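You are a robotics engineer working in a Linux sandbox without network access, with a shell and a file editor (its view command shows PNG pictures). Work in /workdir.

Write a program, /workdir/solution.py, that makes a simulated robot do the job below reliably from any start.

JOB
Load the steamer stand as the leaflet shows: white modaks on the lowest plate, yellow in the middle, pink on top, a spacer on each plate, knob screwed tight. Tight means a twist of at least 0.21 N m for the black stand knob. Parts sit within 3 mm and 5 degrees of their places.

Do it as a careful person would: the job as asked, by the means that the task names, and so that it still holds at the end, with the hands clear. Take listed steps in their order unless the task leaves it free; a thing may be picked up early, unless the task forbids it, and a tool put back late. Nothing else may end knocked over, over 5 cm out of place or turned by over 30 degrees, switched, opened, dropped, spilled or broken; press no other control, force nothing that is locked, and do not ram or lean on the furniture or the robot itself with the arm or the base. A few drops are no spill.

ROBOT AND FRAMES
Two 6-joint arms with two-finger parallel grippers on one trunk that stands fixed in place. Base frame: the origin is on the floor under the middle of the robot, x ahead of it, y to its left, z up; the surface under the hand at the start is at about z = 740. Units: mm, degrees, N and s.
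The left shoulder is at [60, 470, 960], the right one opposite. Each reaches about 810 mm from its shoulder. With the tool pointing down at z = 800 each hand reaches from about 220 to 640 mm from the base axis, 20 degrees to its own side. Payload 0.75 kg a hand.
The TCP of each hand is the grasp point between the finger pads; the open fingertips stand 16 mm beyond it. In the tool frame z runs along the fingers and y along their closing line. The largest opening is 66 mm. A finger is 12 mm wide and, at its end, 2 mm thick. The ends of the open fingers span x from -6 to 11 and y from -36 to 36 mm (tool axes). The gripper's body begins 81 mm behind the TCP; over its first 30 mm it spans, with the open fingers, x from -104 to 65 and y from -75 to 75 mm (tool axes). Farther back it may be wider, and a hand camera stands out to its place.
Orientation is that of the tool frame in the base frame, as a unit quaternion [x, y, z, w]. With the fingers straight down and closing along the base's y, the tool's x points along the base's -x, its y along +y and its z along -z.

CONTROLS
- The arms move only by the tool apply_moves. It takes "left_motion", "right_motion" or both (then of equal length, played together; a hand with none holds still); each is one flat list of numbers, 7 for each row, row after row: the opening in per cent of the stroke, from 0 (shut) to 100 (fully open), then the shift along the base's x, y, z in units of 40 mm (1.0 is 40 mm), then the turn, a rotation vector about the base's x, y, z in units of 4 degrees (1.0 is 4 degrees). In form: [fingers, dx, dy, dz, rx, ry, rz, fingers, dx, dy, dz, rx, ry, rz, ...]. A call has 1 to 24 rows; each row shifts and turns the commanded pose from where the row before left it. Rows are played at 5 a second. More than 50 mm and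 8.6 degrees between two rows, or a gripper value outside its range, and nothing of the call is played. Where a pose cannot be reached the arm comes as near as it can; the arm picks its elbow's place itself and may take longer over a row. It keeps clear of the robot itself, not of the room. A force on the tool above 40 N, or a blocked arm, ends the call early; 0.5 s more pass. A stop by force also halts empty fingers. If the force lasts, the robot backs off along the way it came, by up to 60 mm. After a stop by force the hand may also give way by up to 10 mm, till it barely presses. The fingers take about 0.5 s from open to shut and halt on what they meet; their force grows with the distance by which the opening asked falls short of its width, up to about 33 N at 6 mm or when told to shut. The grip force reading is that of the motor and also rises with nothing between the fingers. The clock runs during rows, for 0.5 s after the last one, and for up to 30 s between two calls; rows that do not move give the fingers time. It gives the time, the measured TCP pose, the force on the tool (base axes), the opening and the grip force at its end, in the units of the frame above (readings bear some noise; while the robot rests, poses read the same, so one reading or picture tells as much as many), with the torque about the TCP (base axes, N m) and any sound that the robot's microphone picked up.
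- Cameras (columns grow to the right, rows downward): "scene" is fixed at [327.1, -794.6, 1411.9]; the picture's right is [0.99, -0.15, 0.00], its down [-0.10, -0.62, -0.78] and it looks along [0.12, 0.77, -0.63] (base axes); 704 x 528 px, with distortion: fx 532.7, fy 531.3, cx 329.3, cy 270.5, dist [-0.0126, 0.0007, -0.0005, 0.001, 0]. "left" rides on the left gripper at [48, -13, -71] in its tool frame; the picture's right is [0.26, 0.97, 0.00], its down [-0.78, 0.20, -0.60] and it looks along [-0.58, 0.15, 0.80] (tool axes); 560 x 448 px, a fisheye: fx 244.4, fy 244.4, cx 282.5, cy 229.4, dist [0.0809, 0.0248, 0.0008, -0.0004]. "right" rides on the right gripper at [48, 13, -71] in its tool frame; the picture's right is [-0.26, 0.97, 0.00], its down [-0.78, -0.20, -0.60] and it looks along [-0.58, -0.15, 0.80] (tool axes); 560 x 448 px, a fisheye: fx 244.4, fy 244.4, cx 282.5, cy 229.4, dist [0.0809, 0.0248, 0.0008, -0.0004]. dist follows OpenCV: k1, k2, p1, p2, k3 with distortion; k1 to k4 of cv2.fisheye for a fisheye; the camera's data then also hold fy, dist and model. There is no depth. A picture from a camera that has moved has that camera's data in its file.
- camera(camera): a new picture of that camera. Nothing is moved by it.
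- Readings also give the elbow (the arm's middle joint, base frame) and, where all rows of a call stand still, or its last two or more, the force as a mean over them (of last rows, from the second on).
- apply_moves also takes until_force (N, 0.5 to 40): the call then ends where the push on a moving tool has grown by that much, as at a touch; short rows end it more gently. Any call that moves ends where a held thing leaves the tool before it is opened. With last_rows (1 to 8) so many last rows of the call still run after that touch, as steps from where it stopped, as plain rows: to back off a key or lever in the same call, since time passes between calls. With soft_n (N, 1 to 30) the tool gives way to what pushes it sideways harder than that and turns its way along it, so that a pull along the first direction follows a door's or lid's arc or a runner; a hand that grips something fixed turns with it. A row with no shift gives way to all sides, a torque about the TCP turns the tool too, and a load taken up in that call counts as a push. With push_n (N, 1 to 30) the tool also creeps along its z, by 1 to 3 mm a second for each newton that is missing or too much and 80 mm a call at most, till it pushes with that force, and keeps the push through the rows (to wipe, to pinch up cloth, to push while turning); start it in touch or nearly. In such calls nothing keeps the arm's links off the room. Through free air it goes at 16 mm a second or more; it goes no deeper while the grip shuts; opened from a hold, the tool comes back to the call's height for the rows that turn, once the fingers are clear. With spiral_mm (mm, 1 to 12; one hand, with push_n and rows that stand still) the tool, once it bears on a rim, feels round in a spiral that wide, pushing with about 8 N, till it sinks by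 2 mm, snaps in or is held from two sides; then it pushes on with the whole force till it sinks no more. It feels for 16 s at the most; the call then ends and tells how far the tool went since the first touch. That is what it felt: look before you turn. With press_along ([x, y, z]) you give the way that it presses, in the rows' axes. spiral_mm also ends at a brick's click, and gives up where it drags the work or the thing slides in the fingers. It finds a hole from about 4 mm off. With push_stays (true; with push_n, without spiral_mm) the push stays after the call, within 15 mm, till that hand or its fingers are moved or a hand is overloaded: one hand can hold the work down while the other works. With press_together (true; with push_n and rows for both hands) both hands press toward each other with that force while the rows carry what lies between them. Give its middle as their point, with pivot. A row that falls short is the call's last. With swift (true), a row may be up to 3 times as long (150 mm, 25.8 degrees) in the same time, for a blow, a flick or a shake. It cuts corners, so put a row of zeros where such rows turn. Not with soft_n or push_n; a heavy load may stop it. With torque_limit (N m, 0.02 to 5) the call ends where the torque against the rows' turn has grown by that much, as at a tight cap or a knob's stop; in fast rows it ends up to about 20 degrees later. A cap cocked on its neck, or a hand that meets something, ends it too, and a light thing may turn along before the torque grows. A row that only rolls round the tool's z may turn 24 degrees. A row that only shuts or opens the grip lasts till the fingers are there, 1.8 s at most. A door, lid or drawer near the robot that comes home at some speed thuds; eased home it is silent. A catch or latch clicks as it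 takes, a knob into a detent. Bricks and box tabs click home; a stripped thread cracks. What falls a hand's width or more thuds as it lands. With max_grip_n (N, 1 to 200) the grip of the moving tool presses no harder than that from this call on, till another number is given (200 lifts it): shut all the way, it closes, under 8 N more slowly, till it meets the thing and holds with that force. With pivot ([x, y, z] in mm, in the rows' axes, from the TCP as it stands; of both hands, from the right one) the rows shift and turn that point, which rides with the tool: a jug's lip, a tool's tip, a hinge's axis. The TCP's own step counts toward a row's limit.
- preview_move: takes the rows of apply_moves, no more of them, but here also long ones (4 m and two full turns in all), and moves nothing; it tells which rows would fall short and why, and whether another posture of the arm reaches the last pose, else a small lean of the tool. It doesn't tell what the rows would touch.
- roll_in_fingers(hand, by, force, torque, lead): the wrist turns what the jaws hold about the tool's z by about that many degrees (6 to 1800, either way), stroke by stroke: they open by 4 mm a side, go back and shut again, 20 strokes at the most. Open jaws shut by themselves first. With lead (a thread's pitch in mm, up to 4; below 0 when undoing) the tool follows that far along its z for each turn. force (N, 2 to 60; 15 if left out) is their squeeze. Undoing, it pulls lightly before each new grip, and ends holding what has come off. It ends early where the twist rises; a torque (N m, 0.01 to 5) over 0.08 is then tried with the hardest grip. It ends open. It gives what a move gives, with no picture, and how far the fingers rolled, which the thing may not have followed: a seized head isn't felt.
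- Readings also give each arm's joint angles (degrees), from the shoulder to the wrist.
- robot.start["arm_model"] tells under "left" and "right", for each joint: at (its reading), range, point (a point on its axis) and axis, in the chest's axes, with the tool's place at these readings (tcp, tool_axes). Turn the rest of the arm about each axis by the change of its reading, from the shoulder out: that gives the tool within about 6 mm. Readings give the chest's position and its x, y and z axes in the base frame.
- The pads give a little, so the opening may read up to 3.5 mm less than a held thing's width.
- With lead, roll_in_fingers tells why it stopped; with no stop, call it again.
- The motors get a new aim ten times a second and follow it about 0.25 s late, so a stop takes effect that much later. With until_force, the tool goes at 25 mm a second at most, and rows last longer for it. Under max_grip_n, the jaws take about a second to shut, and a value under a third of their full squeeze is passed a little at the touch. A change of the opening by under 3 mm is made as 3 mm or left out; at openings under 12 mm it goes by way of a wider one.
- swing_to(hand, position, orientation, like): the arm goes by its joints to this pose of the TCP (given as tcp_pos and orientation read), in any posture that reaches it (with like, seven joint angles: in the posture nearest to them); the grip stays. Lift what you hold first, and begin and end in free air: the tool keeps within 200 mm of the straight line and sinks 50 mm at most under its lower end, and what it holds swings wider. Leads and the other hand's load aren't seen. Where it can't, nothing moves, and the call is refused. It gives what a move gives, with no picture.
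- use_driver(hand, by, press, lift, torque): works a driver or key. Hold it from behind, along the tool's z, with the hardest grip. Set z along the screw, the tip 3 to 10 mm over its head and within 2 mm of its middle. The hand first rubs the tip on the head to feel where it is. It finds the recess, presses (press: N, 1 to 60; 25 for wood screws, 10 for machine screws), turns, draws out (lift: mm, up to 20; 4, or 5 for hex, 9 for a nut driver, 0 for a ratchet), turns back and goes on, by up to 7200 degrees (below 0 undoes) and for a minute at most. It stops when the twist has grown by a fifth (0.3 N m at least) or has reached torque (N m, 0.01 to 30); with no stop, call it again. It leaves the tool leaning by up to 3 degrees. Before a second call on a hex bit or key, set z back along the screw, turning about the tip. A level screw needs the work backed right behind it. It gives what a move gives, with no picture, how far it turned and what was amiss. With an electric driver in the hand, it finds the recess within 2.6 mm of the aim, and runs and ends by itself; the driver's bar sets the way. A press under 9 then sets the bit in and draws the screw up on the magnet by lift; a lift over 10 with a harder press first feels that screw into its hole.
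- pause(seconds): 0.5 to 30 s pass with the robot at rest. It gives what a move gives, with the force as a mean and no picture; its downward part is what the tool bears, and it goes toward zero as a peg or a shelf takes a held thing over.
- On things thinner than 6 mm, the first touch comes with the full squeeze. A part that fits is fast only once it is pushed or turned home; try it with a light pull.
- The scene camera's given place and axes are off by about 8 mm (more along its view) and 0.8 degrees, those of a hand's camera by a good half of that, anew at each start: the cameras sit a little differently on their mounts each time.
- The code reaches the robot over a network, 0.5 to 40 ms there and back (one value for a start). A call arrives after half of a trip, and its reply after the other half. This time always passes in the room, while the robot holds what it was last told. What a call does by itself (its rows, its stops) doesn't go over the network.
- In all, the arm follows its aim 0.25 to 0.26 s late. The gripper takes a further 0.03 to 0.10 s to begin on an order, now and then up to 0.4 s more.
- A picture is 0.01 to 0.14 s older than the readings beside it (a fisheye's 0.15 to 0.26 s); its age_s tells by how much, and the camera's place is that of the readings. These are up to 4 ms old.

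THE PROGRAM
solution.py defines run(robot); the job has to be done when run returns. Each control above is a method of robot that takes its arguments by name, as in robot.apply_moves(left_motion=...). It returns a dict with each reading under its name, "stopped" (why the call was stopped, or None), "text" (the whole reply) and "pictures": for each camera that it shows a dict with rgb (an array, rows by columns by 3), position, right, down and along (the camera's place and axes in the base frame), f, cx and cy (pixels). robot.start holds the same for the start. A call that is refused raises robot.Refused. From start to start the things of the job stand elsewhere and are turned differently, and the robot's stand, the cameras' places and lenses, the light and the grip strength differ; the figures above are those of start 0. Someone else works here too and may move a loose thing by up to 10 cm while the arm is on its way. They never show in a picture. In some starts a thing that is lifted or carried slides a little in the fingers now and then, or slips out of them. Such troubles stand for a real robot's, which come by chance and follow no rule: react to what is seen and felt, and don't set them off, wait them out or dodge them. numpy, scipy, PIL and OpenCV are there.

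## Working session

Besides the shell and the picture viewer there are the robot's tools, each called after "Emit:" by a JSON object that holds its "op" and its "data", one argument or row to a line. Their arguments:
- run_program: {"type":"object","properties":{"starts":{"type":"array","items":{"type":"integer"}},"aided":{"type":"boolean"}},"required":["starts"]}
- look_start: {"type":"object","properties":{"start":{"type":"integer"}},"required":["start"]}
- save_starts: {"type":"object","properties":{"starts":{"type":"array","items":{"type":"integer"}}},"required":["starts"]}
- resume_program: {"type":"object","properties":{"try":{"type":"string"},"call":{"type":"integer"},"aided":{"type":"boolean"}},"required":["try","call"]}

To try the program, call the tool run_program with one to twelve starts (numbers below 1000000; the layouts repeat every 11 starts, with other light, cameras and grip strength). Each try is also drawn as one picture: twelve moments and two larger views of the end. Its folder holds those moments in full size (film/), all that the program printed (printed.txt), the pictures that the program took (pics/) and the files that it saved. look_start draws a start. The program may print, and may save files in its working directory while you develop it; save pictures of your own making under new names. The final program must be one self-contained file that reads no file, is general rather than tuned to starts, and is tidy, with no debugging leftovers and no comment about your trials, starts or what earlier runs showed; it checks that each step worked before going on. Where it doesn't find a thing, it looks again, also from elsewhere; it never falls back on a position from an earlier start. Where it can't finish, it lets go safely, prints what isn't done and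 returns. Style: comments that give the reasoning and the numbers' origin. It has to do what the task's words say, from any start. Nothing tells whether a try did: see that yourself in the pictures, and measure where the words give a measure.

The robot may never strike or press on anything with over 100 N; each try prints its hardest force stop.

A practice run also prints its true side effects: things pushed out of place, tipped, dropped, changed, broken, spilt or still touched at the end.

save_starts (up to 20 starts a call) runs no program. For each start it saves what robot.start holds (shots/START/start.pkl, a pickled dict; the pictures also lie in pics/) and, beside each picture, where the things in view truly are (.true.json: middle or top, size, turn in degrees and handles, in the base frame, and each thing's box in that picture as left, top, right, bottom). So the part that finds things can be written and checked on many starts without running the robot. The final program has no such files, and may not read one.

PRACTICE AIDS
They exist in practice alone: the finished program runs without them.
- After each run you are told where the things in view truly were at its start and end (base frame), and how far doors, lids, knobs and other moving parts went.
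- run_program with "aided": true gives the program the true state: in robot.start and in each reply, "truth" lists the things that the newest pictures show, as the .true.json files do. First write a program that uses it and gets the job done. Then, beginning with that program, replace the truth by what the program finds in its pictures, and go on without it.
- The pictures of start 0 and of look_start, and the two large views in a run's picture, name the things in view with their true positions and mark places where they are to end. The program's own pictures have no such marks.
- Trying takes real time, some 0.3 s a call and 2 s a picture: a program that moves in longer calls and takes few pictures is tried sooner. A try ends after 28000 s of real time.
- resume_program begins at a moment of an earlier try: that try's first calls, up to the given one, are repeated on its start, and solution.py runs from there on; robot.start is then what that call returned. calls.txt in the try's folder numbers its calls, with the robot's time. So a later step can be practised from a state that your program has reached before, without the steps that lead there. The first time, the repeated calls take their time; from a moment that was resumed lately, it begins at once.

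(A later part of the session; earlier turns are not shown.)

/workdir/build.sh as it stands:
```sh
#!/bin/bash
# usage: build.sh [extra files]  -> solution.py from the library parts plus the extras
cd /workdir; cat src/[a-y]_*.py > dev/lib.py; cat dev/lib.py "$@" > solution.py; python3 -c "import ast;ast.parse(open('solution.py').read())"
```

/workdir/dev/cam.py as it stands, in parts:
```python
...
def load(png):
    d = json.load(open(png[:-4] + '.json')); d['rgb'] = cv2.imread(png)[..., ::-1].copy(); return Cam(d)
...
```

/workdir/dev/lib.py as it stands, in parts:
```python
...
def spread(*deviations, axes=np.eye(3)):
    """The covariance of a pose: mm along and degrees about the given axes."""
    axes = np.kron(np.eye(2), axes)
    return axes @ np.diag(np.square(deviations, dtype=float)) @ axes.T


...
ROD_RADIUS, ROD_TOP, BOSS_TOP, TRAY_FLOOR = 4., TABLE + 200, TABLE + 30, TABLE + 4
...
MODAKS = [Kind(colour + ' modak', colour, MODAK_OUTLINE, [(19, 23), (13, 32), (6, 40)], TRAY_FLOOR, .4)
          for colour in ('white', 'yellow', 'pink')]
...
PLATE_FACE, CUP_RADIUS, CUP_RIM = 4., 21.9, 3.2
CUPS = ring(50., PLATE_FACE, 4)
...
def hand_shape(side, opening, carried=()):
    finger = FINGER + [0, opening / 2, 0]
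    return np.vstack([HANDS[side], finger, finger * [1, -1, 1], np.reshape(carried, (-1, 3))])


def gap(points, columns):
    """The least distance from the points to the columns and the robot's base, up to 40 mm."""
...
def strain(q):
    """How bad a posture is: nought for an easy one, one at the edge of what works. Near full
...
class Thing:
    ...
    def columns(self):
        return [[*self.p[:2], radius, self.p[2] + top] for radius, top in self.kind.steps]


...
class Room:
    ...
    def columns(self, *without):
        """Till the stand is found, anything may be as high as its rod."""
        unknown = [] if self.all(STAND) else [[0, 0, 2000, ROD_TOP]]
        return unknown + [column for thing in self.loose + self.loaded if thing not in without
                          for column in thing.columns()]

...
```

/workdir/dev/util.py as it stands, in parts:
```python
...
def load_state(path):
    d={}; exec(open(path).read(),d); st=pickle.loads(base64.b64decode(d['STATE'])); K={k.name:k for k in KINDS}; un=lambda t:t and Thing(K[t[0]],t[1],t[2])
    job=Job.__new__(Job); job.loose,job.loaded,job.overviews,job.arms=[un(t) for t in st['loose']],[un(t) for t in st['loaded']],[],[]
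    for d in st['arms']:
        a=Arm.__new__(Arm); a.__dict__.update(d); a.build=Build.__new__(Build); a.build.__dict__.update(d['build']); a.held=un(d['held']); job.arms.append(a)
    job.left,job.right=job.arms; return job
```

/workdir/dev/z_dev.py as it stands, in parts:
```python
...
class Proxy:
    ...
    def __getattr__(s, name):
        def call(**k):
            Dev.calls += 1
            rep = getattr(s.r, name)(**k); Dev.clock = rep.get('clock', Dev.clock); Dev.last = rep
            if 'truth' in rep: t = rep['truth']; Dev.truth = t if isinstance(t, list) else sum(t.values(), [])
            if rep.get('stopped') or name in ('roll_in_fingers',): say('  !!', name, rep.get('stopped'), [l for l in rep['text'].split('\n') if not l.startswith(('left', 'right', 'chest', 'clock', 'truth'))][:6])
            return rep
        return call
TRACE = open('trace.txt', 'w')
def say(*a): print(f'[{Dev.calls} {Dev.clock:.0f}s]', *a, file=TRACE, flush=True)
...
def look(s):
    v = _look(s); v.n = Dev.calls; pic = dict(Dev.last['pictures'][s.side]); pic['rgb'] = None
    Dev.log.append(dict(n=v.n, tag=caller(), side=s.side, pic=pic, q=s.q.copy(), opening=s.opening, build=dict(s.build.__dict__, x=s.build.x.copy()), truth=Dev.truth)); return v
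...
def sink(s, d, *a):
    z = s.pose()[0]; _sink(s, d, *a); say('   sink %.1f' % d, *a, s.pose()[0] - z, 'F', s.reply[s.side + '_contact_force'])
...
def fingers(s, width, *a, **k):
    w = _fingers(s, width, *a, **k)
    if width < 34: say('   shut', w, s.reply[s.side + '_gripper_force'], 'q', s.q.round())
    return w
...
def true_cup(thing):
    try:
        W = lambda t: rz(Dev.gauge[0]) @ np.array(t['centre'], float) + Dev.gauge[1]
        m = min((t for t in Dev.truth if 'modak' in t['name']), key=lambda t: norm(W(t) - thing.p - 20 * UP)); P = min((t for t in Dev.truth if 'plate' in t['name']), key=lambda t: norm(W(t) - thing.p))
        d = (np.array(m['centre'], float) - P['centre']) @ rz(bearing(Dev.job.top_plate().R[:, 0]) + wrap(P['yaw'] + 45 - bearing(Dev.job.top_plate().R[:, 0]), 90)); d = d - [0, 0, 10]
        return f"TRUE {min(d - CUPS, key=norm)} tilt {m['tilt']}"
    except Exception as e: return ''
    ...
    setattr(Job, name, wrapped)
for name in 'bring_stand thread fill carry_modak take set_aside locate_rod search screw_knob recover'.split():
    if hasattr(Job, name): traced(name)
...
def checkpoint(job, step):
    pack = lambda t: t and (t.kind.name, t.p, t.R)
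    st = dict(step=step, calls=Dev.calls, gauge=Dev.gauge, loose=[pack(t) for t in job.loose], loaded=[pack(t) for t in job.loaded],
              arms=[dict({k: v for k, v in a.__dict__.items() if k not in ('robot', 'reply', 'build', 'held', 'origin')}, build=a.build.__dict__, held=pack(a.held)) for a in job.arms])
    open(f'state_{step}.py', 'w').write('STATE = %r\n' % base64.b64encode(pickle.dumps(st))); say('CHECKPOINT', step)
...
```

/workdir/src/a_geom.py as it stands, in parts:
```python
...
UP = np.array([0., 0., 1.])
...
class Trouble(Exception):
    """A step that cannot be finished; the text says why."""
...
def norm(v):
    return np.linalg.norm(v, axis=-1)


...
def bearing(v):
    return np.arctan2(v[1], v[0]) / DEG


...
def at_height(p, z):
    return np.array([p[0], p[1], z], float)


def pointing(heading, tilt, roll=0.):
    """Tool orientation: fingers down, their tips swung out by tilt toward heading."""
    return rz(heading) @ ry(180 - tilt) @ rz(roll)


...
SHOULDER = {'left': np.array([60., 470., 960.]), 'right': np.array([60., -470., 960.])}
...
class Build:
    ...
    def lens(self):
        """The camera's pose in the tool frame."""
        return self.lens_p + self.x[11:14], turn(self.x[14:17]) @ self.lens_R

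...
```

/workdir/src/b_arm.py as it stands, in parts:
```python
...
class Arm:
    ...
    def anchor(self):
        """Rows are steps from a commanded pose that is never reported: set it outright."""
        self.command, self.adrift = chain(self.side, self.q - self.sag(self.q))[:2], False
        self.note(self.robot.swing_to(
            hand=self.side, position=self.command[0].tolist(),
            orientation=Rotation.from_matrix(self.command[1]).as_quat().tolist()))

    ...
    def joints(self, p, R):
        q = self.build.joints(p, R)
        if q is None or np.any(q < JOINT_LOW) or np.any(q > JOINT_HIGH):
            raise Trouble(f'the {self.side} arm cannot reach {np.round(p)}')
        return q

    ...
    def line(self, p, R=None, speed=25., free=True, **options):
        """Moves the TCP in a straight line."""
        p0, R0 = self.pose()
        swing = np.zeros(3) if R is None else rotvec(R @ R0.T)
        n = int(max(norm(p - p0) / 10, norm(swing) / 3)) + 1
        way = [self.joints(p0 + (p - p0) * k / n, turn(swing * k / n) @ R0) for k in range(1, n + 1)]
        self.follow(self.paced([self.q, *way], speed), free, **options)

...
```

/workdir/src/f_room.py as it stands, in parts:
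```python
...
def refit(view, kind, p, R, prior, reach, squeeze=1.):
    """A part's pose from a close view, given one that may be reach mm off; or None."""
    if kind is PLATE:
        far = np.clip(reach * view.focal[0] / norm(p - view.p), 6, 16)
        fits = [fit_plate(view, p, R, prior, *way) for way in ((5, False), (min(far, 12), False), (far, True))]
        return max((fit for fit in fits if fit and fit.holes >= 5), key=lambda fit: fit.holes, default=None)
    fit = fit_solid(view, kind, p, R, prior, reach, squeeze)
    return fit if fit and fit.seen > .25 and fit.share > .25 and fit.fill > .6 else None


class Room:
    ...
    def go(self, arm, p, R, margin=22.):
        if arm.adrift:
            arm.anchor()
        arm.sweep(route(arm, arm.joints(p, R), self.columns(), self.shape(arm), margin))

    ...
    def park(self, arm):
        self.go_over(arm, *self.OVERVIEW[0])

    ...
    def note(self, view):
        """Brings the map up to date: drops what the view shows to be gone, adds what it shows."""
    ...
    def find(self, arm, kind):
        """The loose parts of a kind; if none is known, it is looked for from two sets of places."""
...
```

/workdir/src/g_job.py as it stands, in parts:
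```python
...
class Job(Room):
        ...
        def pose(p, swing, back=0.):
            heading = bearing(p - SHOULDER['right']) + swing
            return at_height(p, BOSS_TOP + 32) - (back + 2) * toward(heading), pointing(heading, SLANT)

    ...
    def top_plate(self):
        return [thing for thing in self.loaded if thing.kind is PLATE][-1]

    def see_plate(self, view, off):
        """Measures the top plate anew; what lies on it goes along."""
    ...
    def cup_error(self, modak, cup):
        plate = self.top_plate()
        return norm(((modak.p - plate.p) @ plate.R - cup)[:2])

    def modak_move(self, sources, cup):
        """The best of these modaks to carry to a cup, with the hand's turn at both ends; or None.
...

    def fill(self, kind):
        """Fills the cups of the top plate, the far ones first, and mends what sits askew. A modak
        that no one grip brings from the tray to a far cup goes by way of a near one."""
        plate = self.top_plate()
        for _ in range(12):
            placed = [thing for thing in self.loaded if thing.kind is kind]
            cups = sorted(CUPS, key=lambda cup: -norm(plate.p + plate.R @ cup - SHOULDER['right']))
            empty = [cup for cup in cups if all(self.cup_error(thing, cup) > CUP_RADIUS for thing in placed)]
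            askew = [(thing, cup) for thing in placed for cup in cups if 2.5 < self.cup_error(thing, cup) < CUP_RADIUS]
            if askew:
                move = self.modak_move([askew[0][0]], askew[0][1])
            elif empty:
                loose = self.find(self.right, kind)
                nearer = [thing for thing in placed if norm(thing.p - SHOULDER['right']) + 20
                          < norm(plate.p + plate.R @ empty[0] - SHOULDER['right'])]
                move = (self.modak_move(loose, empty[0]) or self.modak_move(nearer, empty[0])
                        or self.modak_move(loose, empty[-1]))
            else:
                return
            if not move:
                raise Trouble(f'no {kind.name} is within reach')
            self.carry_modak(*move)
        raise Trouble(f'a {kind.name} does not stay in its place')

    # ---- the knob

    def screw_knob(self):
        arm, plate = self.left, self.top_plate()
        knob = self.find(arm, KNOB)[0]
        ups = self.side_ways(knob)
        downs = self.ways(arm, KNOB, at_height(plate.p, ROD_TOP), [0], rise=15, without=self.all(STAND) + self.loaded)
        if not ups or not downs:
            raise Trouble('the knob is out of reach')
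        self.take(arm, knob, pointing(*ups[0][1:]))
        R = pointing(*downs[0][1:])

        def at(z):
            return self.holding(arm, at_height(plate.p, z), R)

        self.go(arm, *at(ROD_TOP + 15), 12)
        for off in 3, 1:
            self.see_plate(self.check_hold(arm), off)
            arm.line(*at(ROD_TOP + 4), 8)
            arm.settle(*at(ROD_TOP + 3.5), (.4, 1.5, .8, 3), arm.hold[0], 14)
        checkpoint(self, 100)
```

```bash
cd /workdir && python3 - <<'EOF'
import re
p='src/f_room.py'; s=open(p).read()
s=s.replace("""    return fit if fit and fit.seen > .25 and fit.share > .25 and fit.fill > .6 else None
""","""    # A modak's pleats keep much of its outline off the round model.
    return fit if fit and fit.seen > .25 and fit.fill > .6 and fit.share > (.1 if kind in MODAKS else .25) else None
""")
open(p,'w').write(s)
p='src/g_job.py'; s=open(p).read()
s=s.replace('''    def fill(self, kind):''','''    def inspect(self, modaks):
        """Measures the modaks from straight above the rod, as a flat view can be 2 mm off."""
        arm, plate, places = self.right, self.top_plate(), {thing: [] for thing in modaks}
        arm.fingers(66, 3)
        for roll in 120, 60, -60, -120:
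            R = pointing(bearing(plate.p - SHOULDER['right']), abs(roll) / 12, roll)
            self.go(arm, at_height(plate.p, ROD_TOP + 120) - R @ arm.build.lens()[0], R)
            view = arm.look()
            self.see_plate(view, 4)
            for thing in modaks:
                fit = refit(view, thing.kind, thing.p, plate.R, spread(3, 3, .2, .3, .3, .3), 6)
                if fit and fit.seen > .75:
                    places[thing].append((fit.pose()[0] - plate.p) @ plate.R)
            if min(map(len, places.values())) > 1:
                break
        for thing in modaks:
            if not places[thing]:
                self.loaded.remove(thing)
                raise Trouble(f'a {thing.kind.name} has left its cup')
            thing.p = plate.p + plate.R @ np.mean(places[thing], 0)

    def fill(self, kind):''')
old=s[s.index("            askew = [(thing, cup) for thing in placed"):s.index("            if not move:")]
new='''            if empty:
                loose = self.find(self.right, kind)
                nearer = [thing for thing in placed if norm(thing.p - SHOULDER['right']) + 20
                          < norm(plate.p + plate.R @ empty[0] - SHOULDER['right'])]
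                move = (self.modak_move(loose, empty[0]) or self.modak_move(nearer, empty[0])
                        or self.modak_move(loose, empty[-1]))
            else:
                self.inspect(placed)
                askew = [(thing, cup) for thing in placed for cup in cups
                         if 2 < self.cup_error(thing, cup) < CUP_RADIUS]
                if not askew:
                    return
                move = self.modak_move([askew[0][0]], askew[0][1])
'''
s=s.replace(old,new)
s=s.replace('''        checkpoint(self, 100)
''','''        checkpoint(self, 100)
        self.turn_knob()

    def turn_knob(self):
        arm = self.left
        arm.sink(10)
        self.let_go_knob = arm.held
        for _ in range(4):
            reply = arm.note(self.robot.roll_in_fingers(hand='left', by=1800, force=15, torque=.3, lead=1.25))
            say('rolled', arm.pose()[0], arm.q, reply['left_moment'], reply['left_contact_force'], arm.opening)
            arm.look()
            if reply['stopped']:
                break
        arm.held, arm.payload, arm.grip = None, 0., 100 * arm.opening / 66
        arm.anchor()
        arm.fingers(50)
        arm.line(arm.pose()[0] + 30 * UP, free=False)
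        arm.look()
        self.park(arm)
''')
open(p,'w').write(s)
p='dev/z_dev.py'; s=open(p).read()
s=s.replace("locate_rod search screw_knob recover'","locate_rod search screw_knob recover inspect'")
s=s.replace("""        return r
    setattr""","""        if name == 'inspect':
            P = s.top_plate()
            for t in a[0]: say(' -> inspect', t.kind.name, min((t.p - P.p) @ P.R - CUPS, key=norm), true_cup(t))
        return r
    setattr""")
open(p,'w').write(s)
EOF
./build.sh dev/z_dev.py dev/e9.py; ls shots; cat runs/020_start0/printed.txt; python3 -c "
import pickle
s=pickle.load(open('/workdir/shots/0/start.pkl','rb')); print(s.keys()); print(s['text'][:1500])"
```

```text
0
1
10
2
3
4
5
6
7
8
9
5 195 the white modak is not in the fingers as it should be
10 409 the yellow modak is not in the fingers as it should be
10 442 the yellow modak is not in the fingers as it should be
10 475 the yellow modak is not in the fingers as it should be
FAILED <run_path>.Trouble: the yellow modak is not in the fingers as it should be
dict_keys(['stopped', 'text', 'clock', 'left_tcp_pos', 'left_orientation', 'left_contact_force', 'left_moment', 'left_opening', 'left_gripper_force', 'left_joint angles', 'left_elbow', 'right_tcp_pos', 'right_orientation', 'right_contact_force', 'right_moment', 'right_opening', 'right_gripper_force', 'right_joint angles', 'right_elbow', 'chest position', 'chest axes', 'pictures', 'arm_model'])
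clock: 0.0
left_tcp_pos: [284.5, 50.9, 1053.3]
left_orientation: [0.002, 1.0, 0.01, -0.006]
left_contact_force: [1.0, -0.6, -0.4]
left_moment: [0.0, 0.0, 0.0]
left_opening: 65.9
left_gripper_force: 0.1
left_joint angles: [61.8, 25.8, 0.0, 54.8, 0.1, 100.7, 61.5]
left_elbow: [147.1, 308.0, 1203.9]
right_tcp_pos: [335.0, -250.1, 1060.5]
right_orientation: [-0.001, 1.0, -0.006, -0.008]
right_contact_force: [0.4, -1.0, 0.3]
right_moment: [-0.01, -0.02, -0.05]
right_opening: 65.9
right_gripper_force: 0.1
right_joint angles: [38.6, -0.6, 0.0, 90.7, 0.0, 91.1, 38.4]
right_elbow: [104.0, -435.0, 1261.0]
chest position: [-0.1, -0.0, 959.9]
chest axes: [[1.0, -0.0002, 0.0], [0.0002, 1.0, 0.0], [0.0, 0.0, 1.0]]
```

```bash
cd /workdir/dev && cat > t36.py <<'EOF'
from util import *
job=load_state('/workdir/runs/020_start0/state_6.py'); arm=job.right; plate=job.top_plate()
for roll in 120,60,-60,-120:
    R = pointing(bearing(plate.p - SHOULDER['right']), abs(roll) / 12, roll)
    p=at_height(plate.p, ROD_TOP + 120) - R @ arm.build.lens()[0]
    q=arm.build.joints(p,R); print(roll,p,q,strain(q),gap(hand_shape('right',66)@R.T+p,job.columns()))
EOF
python3 t36.py
```

```text
120 [329.93 -38.64 975.2 ] [ 56.78  24.61  72.15  -0.02  76.38 115.45] 0 40.0
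60 [362.36  -8.08 981.85] [55.78 40.1  44.1  -0.39 93.93 54.69] 0.4389131235122492 40.0
-60 [297.91  54.11 984.01] [ 64.84  51.36  22.62  -1.19 104.12 -56.33] 2.4262150012553363 40.0
-120 [265.34  23.3  979.5 ] [  66.87   30.11   62.3    -1.84   80.72 -114.14] 0 35.24679334492893
```

```bash
cd /workdir && sed -i "s/for roll in 120, 60, -60, -120:/for roll in 135, -135, -100, 100:/; s|abs(roll) / 12, roll)|10, roll)|" src/g_job.py && ./build.sh dev/z_dev.py dev/e9.py
```

```text
(no output)
```

Emit:
{"op": "run_program", "data": {
  "starts": [0,1,2,3,4,7],
  "aided": true
}}

```text
start 0: the program ran to its end; ended at 1642 s after 777 calls; force stops 0; side effects: none; picture: runs/021_start0/film.png
truly, at the start (base frame, mm): steamer stand foot middle [551.0, -63.0, 840.0], turned -96.0 degrees; steamer plate middle [435.0, 147.0, 750.0], turned -78.0 degrees; brass spacer middle [369.0, 281.0, 756.0], turned -13.0 degrees; white modak middle [387.0, -437.0, 764.0], turned 1.0 degrees; white modak middle [345.0, -300.0, 764.0], turned -73.0 degrees; white modak middle [551.0, -236.0, 764.0], turned -100.0 degrees; white modak middle [573.0, -305.0, 764.0], turned -63.0 degrees; steamer plate middle [692.0, 129.0, 750.0], turned -85.0 degrees; brass spacer middle [506.0, 394.0, 756.0], turned 106.0 degrees; yellow modak middle [594.0, -374.0, 764.0], turned -26.0 degrees; yellow modak middle [504.0, -326.0, 764.0], turned -174.0 degrees; yellow modak middle [456.0, -416.0, 764.0], turned 112.0 degrees; yellow modak middle [483.0, -257.0, 764.0], turned 149.0 degrees; steamer plate middle [681.0, 376.0, 750.0], turned 145.0 degrees; brass spacer middle [302.0, 220.0, 756.0], turned 136.0 degrees; pink modak middle [414.0, -278.0, 764.0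], turned 38.0 degrees
truly, at the end (base frame, mm): steamer stand foot middle [308.0, -6.0, 840.0], turned -77.0 degrees; steamer plate middle [308.0, -5.0, 780.0], turned 157.0 degrees; white modak middle [261.0, -24.0, 794.0], turned -166.0 degrees; white modak middle [326.0, -53.0, 794.0], turned 162.0 degrees; steamer plate middle [308.0, -5.0, 884.0], turned -29.0 degrees; brass spacer middle [308.0, -6.0, 910.0], turned 76.0 degrees; yellow modak middle [325.0, -53.0, 846.0], turned -114.0 degrees; yellow modak middle [259.0, -23.0, 846.0], turned -81.0 degrees; steamer plate middle [308.0, -6.0, 832.0], turned -24.0 degrees; pink modak middle [357.0, 8.0, 898.0], turned 63.0 degrees; pink modak middle [260.0, -20.0, 898.0], turned 69.0 degrees; pink modak middle [293.0, 45.0, 898.0], turned -64.0 degrees; pink modak middle [321.0, -52.0, 898.0], turned 54.0 degrees; black stand knob middle [308.0, -6.0, 946.0], turned 97.0 degrees; steel tray with a banana leaf middle [469.0, -337.0, 744.0], turned -73.0 degrees
10 471 the yellow modak is not in the fingers as it should be

start 1: the program ran to its end; ended at 2895 s after 1415 calls; force stops 0; side effects: none; picture: runs/021_start1/film.png
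truly, at the start (base frame, mm): steamer stand foot middle [581.0, -140.0, 840.0], turned -92.0 degrees; steamer plate middle [461.0, 67.0, 750.0], turned -101.0 degrees; brass spacer middle [468.0, 220.0, 756.0], turned 160.0 degrees; white modak middle [446.0, -463.0, 764.0], turned -15.0 degrees; white modak middle [443.0, -319.0, 764.0], turned -89.0 degrees; white modak middle [659.0, -315.0, 764.0], turned -116.0 degrees; white modak middle [660.0, -387.0, 764.0], turned -79.0 degrees; steamer plate middle [671.0, 102.0, 750.0], turned -78.0 degrees; brass spacer middle [377.0, 275.0, 756.0], turned -149.0 degrees; yellow modak middle [662.0, -459.0, 764.0], turned -42.0 degrees; yellow modak middle [588.0, -389.0, 764.0], turned 170.0 degrees; yellow modak middle [518.0, -462.0, 764.0], turned 96.0 degrees; yellow modak middle [587.0, -317.0, 764.0], turned 133.0 degrees; steamer plate middle [666.0, 368.0, 750.0], turned 107.0 degrees; brass spacer middle [519.0, 235.0, 756.0], turned 156.0 degrees; pink modak middle [515.0, -318.0, 764.0], turned 22.0 degrees
truly, at the end (base frame, mm): steamer stand foot middle [315.0, -5.0, 840.0], turned -58.0 degrees; steamer plate middle [315.0, -4.0, 780.0], turned 157.0 degrees; white modak middle [334.0, -52.0, 794.0], turned -119.0 degrees; white modak middle [268.0, -23.0, 794.0], turned -61.0 degrees; steamer plate middle [315.0, -5.0, 884.0], turned -28.0 degrees; yellow modak middle [296.0, 43.0, 846.0], turned -46.0 degrees; yellow modak middle [334.0, -50.0, 846.0], turned -151.0 degrees; yellow modak middle [267.0, -24.0, 846.0], turned -71.0 degrees; steamer plate middle [314.0, -5.0, 832.0], turned -22.0 degrees; brass spacer middle [315.0, -5.0, 910.0], turned 178.0 degrees; pink modak middle [298.0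, 41.0, 898.0], turned 75.0 degrees; pink modak middle [600.0, -392.0, 764.0], turned 54.0 degrees; pink modak middle [364.0, 10.0, 898.0], turned -114.0 degrees; pink modak middle [444.0, -391.0, 764.0], turned -52.0 degrees; black stand knob middle [513.0, 387.0, 753.0], turned -108.0 degrees; steel tray with a banana leaf middle [552.0, -389.0, 744.0], turned -89.0 degrees
2 116 the left arm was stopped: stopped in row 6 (left hand): the held thing left the tool; the commanded pose is now the measured one
5 342 the white modak is not where it was
10 699 the plate is not where it was
10 1078 a yellow modak does not stay in its place
15 1351 the pink modak is not where it was
15 1382 the hand does not get to the pink modak
15 1413 the hand does not get to the pink modak
FAILED <run_path>.Trouble: the hand does not get to the pink modak

start 2: the program ran to its end; ended at 496 s after 227 calls; force stops 0; side effects: none; picture: runs/021_start2/film.png
truly, at the start (base frame, mm): steamer stand foot middle [448.0, -67.0, 840.0], turned 160.0 degrees; steamer plate middle [458.0, 172.0, 750.0], turned -87.0 degrees; brass spacer middle [407.0, 404.0, 756.0], turned 109.0 degrees; white modak middle [450.0, -427.0, 764.0], turned -18.0 degrees; white modak middle [455.0, -283.0, 764.0], turned -92.0 degrees; white modak middle [671.0, -290.0, 764.0], turned -119.0 degrees; white modak middle [668.0, -362.0, 764.0], turned -82.0 degrees; steamer plate middle [689.0, 114.0, 750.0], turned -75.0 degrees; brass spacer middle [520.0, 390.0, 756.0], turned -3.0 degrees; yellow modak middle [666.0, -434.0, 764.0], turned -45.0 degrees; yellow modak middle [596.0, -360.0, 764.0], turned 167.0 degrees; yellow modak middle [522.0, -429.0, 764.0], turned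 93.0 degrees; yellow modak middle [599.0, -288.0, 764.0], turned 130.0 degrees; steamer plate middle [758.0, 330.0, 750.0], turned -79.0 degrees; brass spacer middle [462.0, 327.0, 756.0], turned -130.0 degrees; pink modak middle [527.0, -285.0, 764.0], turned 19.0 degrees
truly, at the end (base frame, mm): steamer stand foot middle [305.0, -5.0, 840.0], turned 174.0 degrees; steamer plate middle [304.0, -5.0, 780.0], turned 160.0 degrees; brass spacer middle [407.0, 404.0, 756.0], turned 109.0 degrees; white modak middle [325.0, -50.0, 794.0], turned -109.0 degrees; white modak middle [283.0, 43.0, 794.0], turned -32.0 degrees; white modak middle [349.0, 19.0, 794.0], turned 35.0 degrees; white modak middle [668.0, -362.0, 764.0], turned -82.0 degrees; steamer plate middle [689.0, 114.0, 750.0], turned -75.0 degrees; brass spacer middle [520.0, 390.0, 756.0], turned -3.0 degrees; yellow modak middle [666.0, -434.0, 764.0], turned -45.0 degrees; yellow modak middle [596.0, -360.0, 764.0], turned 167.0 degrees; yellow modak middle [522.0, -429.0, 764.0], turned 93.0 degrees; yellow modak middle [599.0, -288.0, 764.0], turned 130.0 degrees; steamer plate middle [758.0, 330.0, 750.0], turned -79.0 degrees; brass spacer middle [304.0, -5.0, 806.0], turned 89.0 degrees; pink modak middle [527.0, -285.0, 764.0], turned 19.0 degrees
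5 211 no white modak is within reach
5 224 no white modak is within reach
5 225 no white modak is within reach
FAILED <run_path>.Trouble: no white modak is within reach

start 3: the program ran to its end; ended at 500 s after 226 calls; force stops 0; side effects: none; picture: runs/021_start3/film.png
truly, at the start (base frame, mm): steamer stand foot middle [594.0, -87.0, 840.0], turned 85.0 degrees; steamer plate middle [431.0, 99.0, 750.0], turned -84.0 degrees; brass spacer middle [272.0, 172.0, 756.0], turned -163.0 degrees; white modak middle [470.0, -439.0, 764.0], turned 2.0 degrees; white modak middle [425.0, -303.0, 764.0], turned -72.0 degrees; white modak middle [631.0, -236.0, 764.0], turned -99.0 degrees; white modak middle [653.0, -304.0, 764.0], turned -62.0 degrees; steamer plate middle [689.0, 116.0, 750.0], turned -86.0 degrees; brass spacer middle [412.0, 291.0, 756.0], turned -117.0 degrees; yellow modak middle [675.0, -372.0, 764.0], turned -25.0 degrees; yellow modak middle [585.0, -326.0, 764.0], turned -173.0 degrees; yellow modak middle [538.0, -417.0, 764.0], turned 113.0 degrees; yellow modak middle [562.0, -258.0, 764.0], turned 150.0 degrees; steamer plate middle [626.0, 376.0, 750.0], turned -86.0 degrees; brass spacer middle [509.0, 327.0, 756.0], turned -164.0 degrees; pink modak middle [494.0, -280.0, 764.0], turned 39.0 degrees
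truly, at the end (base frame, mm): steamer stand foot middle [305.0, -12.0, 840.0], turned 107.0 degrees; steamer plate middle [304.0, -11.0, 780.0], turned -116.0 degrees; brass spacer middle [305.0, -11.0, 806.0], turned -108.0 degrees; white modak middle [288.0, 38.0, 794.0], turned 97.0 degrees; white modak middle [321.0, -58.0, 794.0], turned 168.0 degrees; white modak middle [351.0, 7.0, 794.0], turned 33.0 degrees; white modak middle [653.0, -304.0, 764.0], turned -62.0 degrees; steamer plate middle [689.0, 116.0, 750.0], turned -86.0 degrees; brass spacer middle [412.0, 291.0, 756.0], turned -117.0 degrees; yellow modak middle [675.0, -372.0, 764.0], turned -25.0 degrees; yellow modak middle [585.0, -326.0, 764.0], turned -173.0 degrees; yellow modak middle [538.0, -417.0, 764.0], turned 113.0 degrees; yellow modak middle [562.0, -258.0, 764.0], turned 150.0 degrees; steamer plate middle [626.0, 376.0, 750.0], turned -86.0 degrees; brass spacer middle [509.0, 327.0, 756.0], turned -164.0 degrees; pink modak middle [494.0, -280.0, 764.0], turned 39.0 degrees
5 210 no white modak is within reach
5 223 no white modak is within reach
5 224 no white modak is within reach
FAILED <run_path>.Trouble: no white modak is within reach

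start 4: the program ran to its end; ended at 546 s after 252 calls; force stops 0; side effects: none; picture: runs/021_start4/film.png
truly, at the start (base frame, mm): steamer stand foot middle [529.0, -82.0, 840.0], turned 57.0 degrees; steamer plate middle [410.0, 126.0, 750.0], turned -90.0 degrees; brass spacer middle [479.0, 320.0, 756.0], turned 104.0 degrees; white modak middle [484.0, -390.0, 764.0], turned -16.0 degrees; white modak middle [483.0, -246.0, 764.0], turned -90.0 degrees; white modak middle [699.0, -245.0, 764.0], turned -117.0 degrees; white modak middle [699.0, -317.0, 764.0], turned -80.0 degrees; steamer plate middle [616.0, 159.0, 750.0], turned -78.0 degrees; brass spacer middle [427.0, 244.0, 756.0], turned -132.0 degrees; yellow modak middle [700.0, -389.0, 764.0], turned -43.0 degrees; yellow modak middle [627.0, -317.0, 764.0], turned 169.0 degrees; yellow modak middle [556.0, -389.0, 764.0], turned 95.0 degrees; yellow modak middle [627.0, -245.0, 764.0], turned 132.0 degrees; steamer plate middle [754.0, 402.0, 750.0], turned -121.0 degrees; brass spacer middle [592.0, 347.0, 756.0], turned 82.0 degrees; pink modak middle [555.0, -245.0, 764.0], turned 21.0 degrees
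truly, at the end (base frame, mm): steamer stand foot middle [307.0, -4.0, 840.0], turned 79.0 degrees; steamer plate middle [306.0, -3.0, 780.0], turned 69.0 degrees; brass spacer middle [479.0, 320.0, 756.0], turned 104.0 degrees; white modak middle [327.0, -50.0, 794.0], turned -112.0 degrees; white modak middle [287.0, 41.0, 794.0], turned -36.0 degrees; white modak middle [352.0, 19.0, 794.0], turned 27.0 degrees; white modak middle [699.0, -317.0, 764.0], turned -80.0 degrees; steamer plate middle [616.0, 159.0, 750.0], turned -78.0 degrees; brass spacer middle [307.0, -4.0, 806.0], turned 110.0 degrees; yellow modak middle [700.0, -389.0, 764.0], turned -43.0 degrees; yellow modak middle [627.0, -317.0, 764.0], turned 169.0 degrees; yellow modak middle [556.0, -389.0, 764.0], turned 95.0 degrees; yellow modak middle [627.0, -245.0, 764.0], turned 132.0 degrees; steamer plate middle [754.0, 402.0, 750.0], turned -121.0 degrees; brass spacer middle [592.0, 347.0, 756.0], turned 82.0 degrees; pink modak middle [555.0, -245.0, 764.0], turned 21.0 degrees
5 236 no white modak is within reach
5 249 no white modak is within reach
5 250 no white modak is within reach
FAILED <run_path>.Trouble: no white modak is within reach

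start 7: the program ran to its end; ended at 1538 s after 739 calls; force stops 0; side effects: mo foot is still touched; picture: runs/021_start7/film.png
truly, at the start (base frame, mm): steamer stand foot middle [530.0, 35.0, 840.0], turned -88.0 degrees; steamer plate middle [422.0, 212.0, 750.0], turned -93.0 degrees; brass spacer middle [340.0, 478.0, 756.0], turned 19.0 degrees; white modak middle [344.0, -287.0, 764.0], turned -23.0 degrees; white modak middle [362.0, -144.0, 764.0], turned -97.0 degrees; white modak middle [576.0, -171.0, 764.0], turned -124.0 degrees; white modak middle [567.0, -243.0, 764.0], turned -87.0 degrees; steamer plate middle [686.0, 221.0, 750.0], turned -87.0 degrees; brass spacer middle [606.0, 418.0, 756.0], turned -158.0 degrees; yellow modak middle [558.0, -314.0, 764.0], turned -50.0 degrees; yellow modak middle [496.0, -234.0, 764.0], turned 162.0 degrees; yellow modak middle [415.0, -296.0, 764.0], turned 88.0 degrees; yellow modak middle [505.0, -162.0, 764.0], turned 125.0 degrees; steamer plate middle [741.0, 466.0, 750.0], turned 13.0 degrees; brass spacer middle [486.0, 396.0, 756.0], turned -65.0 degrees; pink modak middle [434.0, -153.0, 764.0], turned 14.0 degrees
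truly, at the end (base frame, mm): steamer stand foot middle [307.0, -10.0, 840.0], turned -79.0 degrees; steamer plate middle [307.0, -10.0, 780.0], turned 164.0 degrees; brass spacer middle [340.0, 478.0, 756.0], turned 19.0 degrees; white modak middle [283.0, 34.0, 794.0], turned 46.0 degrees; white modak middle [262.0, -33.0, 794.0], turned -123.0 degrees; white modak middle [331.0, -54.0, 794.0], turned -81.0 degrees; steamer plate middle [308.0, -11.0, 832.0], turned 161.0 degrees; brass spacer middle [307.0, -11.0, 858.0], turned 149.0 degrees; yellow modak middle [288.0, 34.0, 846.0], turned -46.0 degrees; yellow modak middle [330.0, -54.0, 846.0], turned -130.0 degrees; yellow modak middle [264.0, -34.0, 846.0], turned -141.0 degrees; yellow modak middle [351.0, 13.0, 846.0], turned -82.0 degrees; steamer plate middle [741.0, 466.0, 750.0], turned 13.0 degrees; pink modak middle [434.0, -153.0, 764.0], turned 14.0 degrees; pink modak middle [424.0, -225.0, 764.0], turned 51.0 degrees; pink modak middle [487.0, -305.0, 764.0], turned -161.0 degrees
7 486 the left arm was stopped: stopped in row 8 (left hand): the held thing left the tool; the commanded pose is now the measured one
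10 615 the yellow modak is not where it was
10 694 the hand does not get to the yellow modak
10 737 the hand does not get to the yellow modak
FAILED <run_path>.Trouble: the hand does not get to the yellow modak
```

```bash
cd /workdir; sed -n '/screw_knob/,$p' runs/021_start0/trace.txt | cut -c1-420; grep -h -e '-> inspect' -e TROUBLE runs/021_start0/trace.txt
```

```text
[739 1547s] screw_knob
[739 1547s] take left knob [524.3 337.7 740. ] h-15 t0
[742 1552s]    sight<take knob [523.9 334.4 740.6] lean 0.3 d [-0.4 -3.3  0.6  0.1  0.3  0. ] seen 1.00 share 0.61 fill 0.93 
[744 1556s]    settle True 1 [ 1.2 -0.  -1.1 -0.1 -0.1  0.3]
[745 1556s]    sight<take knob [523.3 334.4 741.7] lean 0.4 d [-0.6  0.   1.1 -0.   0.2 -0.8] seen 1.00 share 0.66 fill 0.98 
[746 1559s]    shut 31.0 33.0 q [-18.  41.  87.   1.  49.  -3.]
[748 1562s]    check_hold<take knob [521.4 334.  787.9] lean 1.6 d [-0.1 -0.1  0.3  0.1  1.3 -0.2] seen 0.88 share 0.57 fill 0.97 hold [-0.1 -0.1 20.9] 
[751 1568s]    check_hold<screw_knob knob [307.4  -2.  953.8] lean 0.4 d [-0.1 -0.2  0.  -0.2  0.3 -0.1] seen 0.81 share 0.63 fill 0.94 hold [-0.3 -0.3 20.9] 
[751 1568s]    see_plate<screw_knob plate [306.9  -2.  875. ] lean 0.4 d [-0.  -0.2  1.  -0.4 -0.3  0.1] holes 17 | est-true [-0.2 -0.   1. ] tilt 0
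[760 1582s]    settle True 8 [ 0.1 -0.1 -0.6 -0.2 -0.4  0.2]
[761 1582s]    check_hold<screw_knob knob [306.6  -2.  944.1] lean 1.0 d [-0.2 -0.1  0.1 -0.7  0.5  0. ] seen 0.83 share 0.81 fill 0.94 hold [-0.2 -0.5 20.8] 
[761 1582s]    see_plate<screw_knob plate [306.9  -2.6 875. ] lean 0.3 d [ 0.  -0.6  0.  -0.   0.5 -0. ] holes 14 | est-true [-0.1 -0.6  1. ] tilt 0
[768 1593s]    settle True 6 [ 0.1 -0.2  0.6  0.2 -0.2  0.2]
[768 1593s] CHECKPOINT 100
[769 1596s]    sink 10.0 [ 0.1 -0.2 -6.6] F [-2.4, 6.2, -2.8]
[770 1627s]   !! roll_in_fingers the arm has no room for the strokes ['fingers rolled: 163.0', 'strokes: 5', 'stopped: the arm has no room for the strokes']
[770 1627s] rolled [308.6  -5.1 954.6] [-64.5  37.9  52.8   2.6  84.8 174.7] [-0.01, 0.2, 0.16] [2.9, -3.6, 0.4] 31.0
[777 1642s] CHECKPOINT 18
[230 516s]  -> inspect white modak [ 0.2 -0.9 -0. ] TRUE [-0.1 -1.3  0. ] tilt 0
[230 516s]  -> inspect white modak [-2.5 -2.3  0. ] TRUE [-2.  -3.1  0. ] tilt 0
[230 516s]  -> inspect white modak [ 1.  -2.2  0. ] TRUE [ 0.5 -0.6  0. ] tilt 0
[230 516s]  -> inspect white modak [ 0.5 -2.2 -0. ] TRUE [ 1.2 -1.3  0. ] tilt 0
[262 579s]  -> inspect white modak [ 0.1 -1.  -0. ] TRUE [-0.1 -1.3  0. ] tilt 0
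[262 579s]  -> inspect white modak [ 1.9 -0.7  0. ] TRUE [ 0.5 -0.6  0. ] tilt 0
[262 579s]  -> inspect white modak [ 1.6 -1.6 -0. ] TRUE [ 1.2 -1.3  0. ] tilt 0
[262 579s]  -> inspect white modak [0.4 0.3 0. ] TRUE [ 0.  -0.7  0. ] tilt 0
[289 636s]  -> inspect white modak [ 0.2 -0.8 -0. ] TRUE [-0.1 -1.3  0. ] tilt 0
[289 636s]  -> inspect white modak [ 2.3 -1.2  0. ] TRUE [ 0.5 -0.6  0. ] tilt 0
[289 636s]  -> inspect white modak [1.7 0.6 0. ] TRUE [ 0.  -0.7  0. ] tilt 0
[289 636s]  -> inspect white modak [1.1 1.2 0. ] TRUE [ 0.3 -0.9  0. ] tilt 0
[321 700s]  -> inspect white modak [ 0.2 -1.1 -0. ] TRUE [-0.1 -1.3  0. ] tilt 0
[321 700s]  -> inspect white modak [ 1.1 -0.7  0. ] TRUE [ 0.  -0.7  0. ] tilt 0
[321 700s]  -> inspect white modak [-0.3  0.7 -0. ] TRUE [ 0.3 -0.9  0. ] tilt 0
[321 700s]  -> inspect white modak [ 1.6 -0.1  0. ] TRUE [1.3 1.2 0. ] tilt 0
[471 1005s] TROUBLE the yellow modak is not in the fingers as it should be
[520 1114s]  -> inspect yellow modak [ 1.2 -0.9 -0. ] TRUE [ 0.2 -1.3  0. ] tilt 0
[520 1114s]  -> inspect yellow modak [-2.8  1.   0. ] TRUE [-2.5  1.7  0. ] tilt 0
[520 1114s]  -> inspect yellow modak [ 1.4 -0.1  0. ] TRUE [ 1. -0.  0.] tilt 0
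[520 1114s]  -> inspect yellow modak [ 1.  -1.2 -0. ] TRUE [ 0.9 -1.3  0. ] tilt 0
[547 1170s]  -> inspect yellow modak [ 1.3 -1.3 -0. ] TRUE [ 0.2 -1.3  0. ] tilt 0
[547 1170s]  -> inspect yellow modak [ 1.6 -0.4  0. ] TRUE [ 1. -0.  0.] tilt 0
[547 1170s]  -> inspect yellow modak [ 1.1 -1.  -0. ] TRUE [ 0.9 -1.3  0. ] tilt 0
[547 1170s]  -> inspect yellow modak [0.1 0.2 0. ] TRUE [-1.5  1.3  0. ] tilt 0
[738 1542s]  -> inspect pink modak [-0.1  1.4  0. ] TRUE [0.3 1.9 0. ] tilt 0
[738 1542s]  -> inspect pink modak [ 0.6 -0.4  0. ] TRUE [ 0.7 -1.   0. ] tilt 0
[738 1542s]  -> inspect pink modak [ 0.7 -0.8 -0. ] TRUE [-0.3 -1.2  0. ] tilt 0
[738 1542s]  -> inspect pink modak [ 0.7  1.5 -0. ] TRUE [-0.5  1.2  0. ] tilt 0
```

View /workdir/runs/021_start0/film.png

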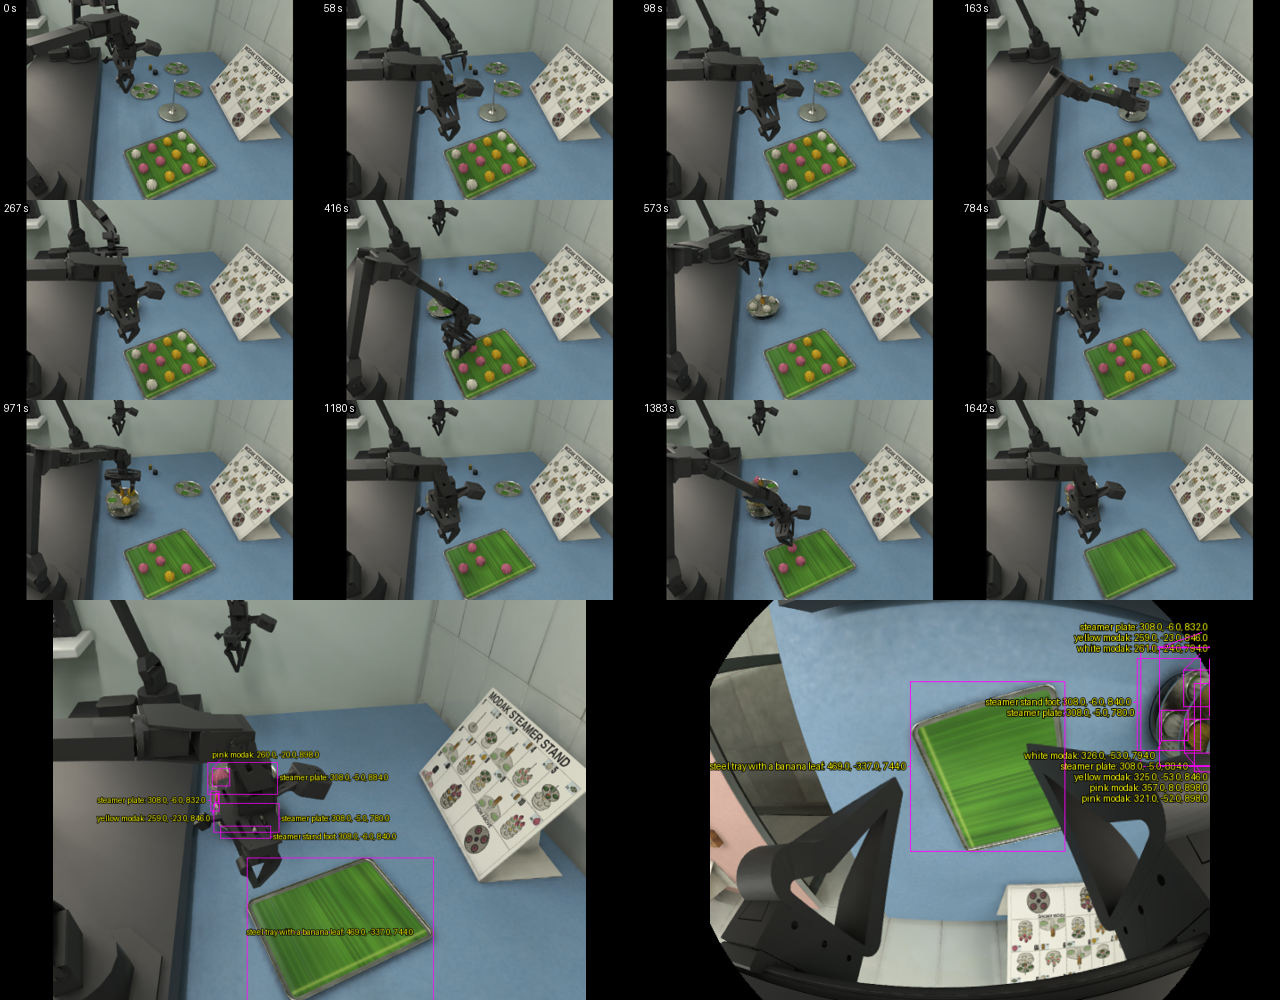

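```bash
cd /workdir && tail -16 runs/021_start0/calls.txt | cut -c1-260; python3 - <<'EOF'
import sys; sys.path.insert(0,'dev')
from util import *
job=load_state('runs/021_start0/state_100.py'); print(job.left.q, job.left.pose()[0])
EOF
echo; for s in 7 1; do echo == $s; grep -B8 -A3 'left the tool;' runs/021_start$s/trace.txt | cut -c1-230 | head -24; done
```

```text
762 1584.5 s apply_moves
763 1586.0 s apply_moves
764 1587.3 s apply_moves
765 1588.9 s apply_moves
766 1590.3 s apply_moves
767 1591.8 s apply_moves
768 1593.1 s apply_moves
769 1595.6 s apply_moves
770 1626.7 s roll_in_fingers
771 1627.1 s camera
772 1627.8 s swing_to
773 1629.2 s apply_moves
774 1631.5 s apply_moves
775 1631.9 s camera
776 1637.2 s apply_moves
777 1642.0 s apply_moves
[-64.31  36.94  52.81   1.85  85.85  -4.71] [306.73  -1.86 963.67]

== 7
[472 1008s]    rod 0.17 at -17
[474 1011s]    rod 0.42 at 2
[474 1011s]  -> locate_rod [313.   -7.7 740. ]
[474 1011s] take left plate [690.2 225.5 740. ] h3 t52
[478 1020s]    sight<take plate [689.7 224.8 740. ] lean 0.2 d [-0.5 -0.8 -0.  -0.2 -0.1 -0.1] holes 15 | est-true [-0.2 -0.4 -0. ] tilt 0
[483 1030s]    settle True 4 [-0.1 -0.9 -1.  -0.2  0.6  0.1]
[484 1030s]    sight<take plate [689.3 224.9 739.3] lean 0.2 d [-0.5  0.1 -0.6  0.2  0.3  0.1] holes 9 | est-true [-0.6 -0.3 -0.7] tilt 0
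[485 1033s]    shut 21.5 22.7 q [-29.  60.  66.  76.  26. -93.]
[486 1035s]   !! apply_moves stopped in row 8 (left hand): the held thing left the tool; the commanded pose is now the measured one ['stopped in row 8 (left hand): the held thing left the tool; the commanded pose is now the measur
[486 1035s] TROUBLE the left arm was stopped: stopped in row 8 (left hand): the held thing left the tool; the commanded pose is now the measured one
[487 1035s] recover
[488 1036s]    shut 0.0 17.5 q [-29.  54.  67.  69.  28. -84.]
[490 1040s] search left
== 1
[97 253s] take left plate [477.8 102.  740. ] h-13 t52
[101 263s]    sight<take plate [477.6 101.8 740. ] lean 0.2 d [-0.2 -0.1 -0.1  0.1 -0.2  0.1] holes 17 | est-true [ 0.  -0.2 -0. ] tilt 0
[106 272s]    settle False 4 [ 1.2 -1.7  1.4 -0.3 -0.4  1.5]
[107 272s]    sight<take plate [477.2 101.6 740.3] lean 0.1 d [-0.4 -0.2  0.3  0.1  0.1 -0. ] holes 7 | est-true [-0.4 -0.5  0.3] tilt 0
[111 278s]    settle False 4 [ 0.8 -1.2  1.3 -0.1 -0.2  1.7]
[112 278s]    sight<take plate [477.4 101.7 739.9] lean 0.2 d [ 0.2  0.1 -0.3  0.  -0.1  0.1] holes 7 | est-true [-0.2 -0.4 -0.1] tilt 0
[113 280s]    shut 21.7 23.8 q [ -50.   44.  102.  109.   30. -139.]
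[115 283s]    check_hold<take plate [475.7 105.4 785. ] lean 0.7 d [-0.3  0.3  0.1 -0.1 -0.1  0.1] holes 6 hold [15.3  0.2 16.1] | est-true [ 0.1  0.3 -0. ] tilt 1
[116 286s]   !! apply_moves stopped in row 6 (left hand): the held thing left the tool; the commanded pose is now the measured one ['stopped in row 6 (left hand): the held thing left the tool; the commanded pose is now the measure
[116 286s] TROUBLE the left arm was stopped: stopped in row 6 (left hand): the held thing left the tool; the commanded pose is now the measured one
[117 286s] recover
[118 287s]    shut 0.0 19.0 q [-49.  30. 101.  69.  36. -84.]
[120 291s] search left
```

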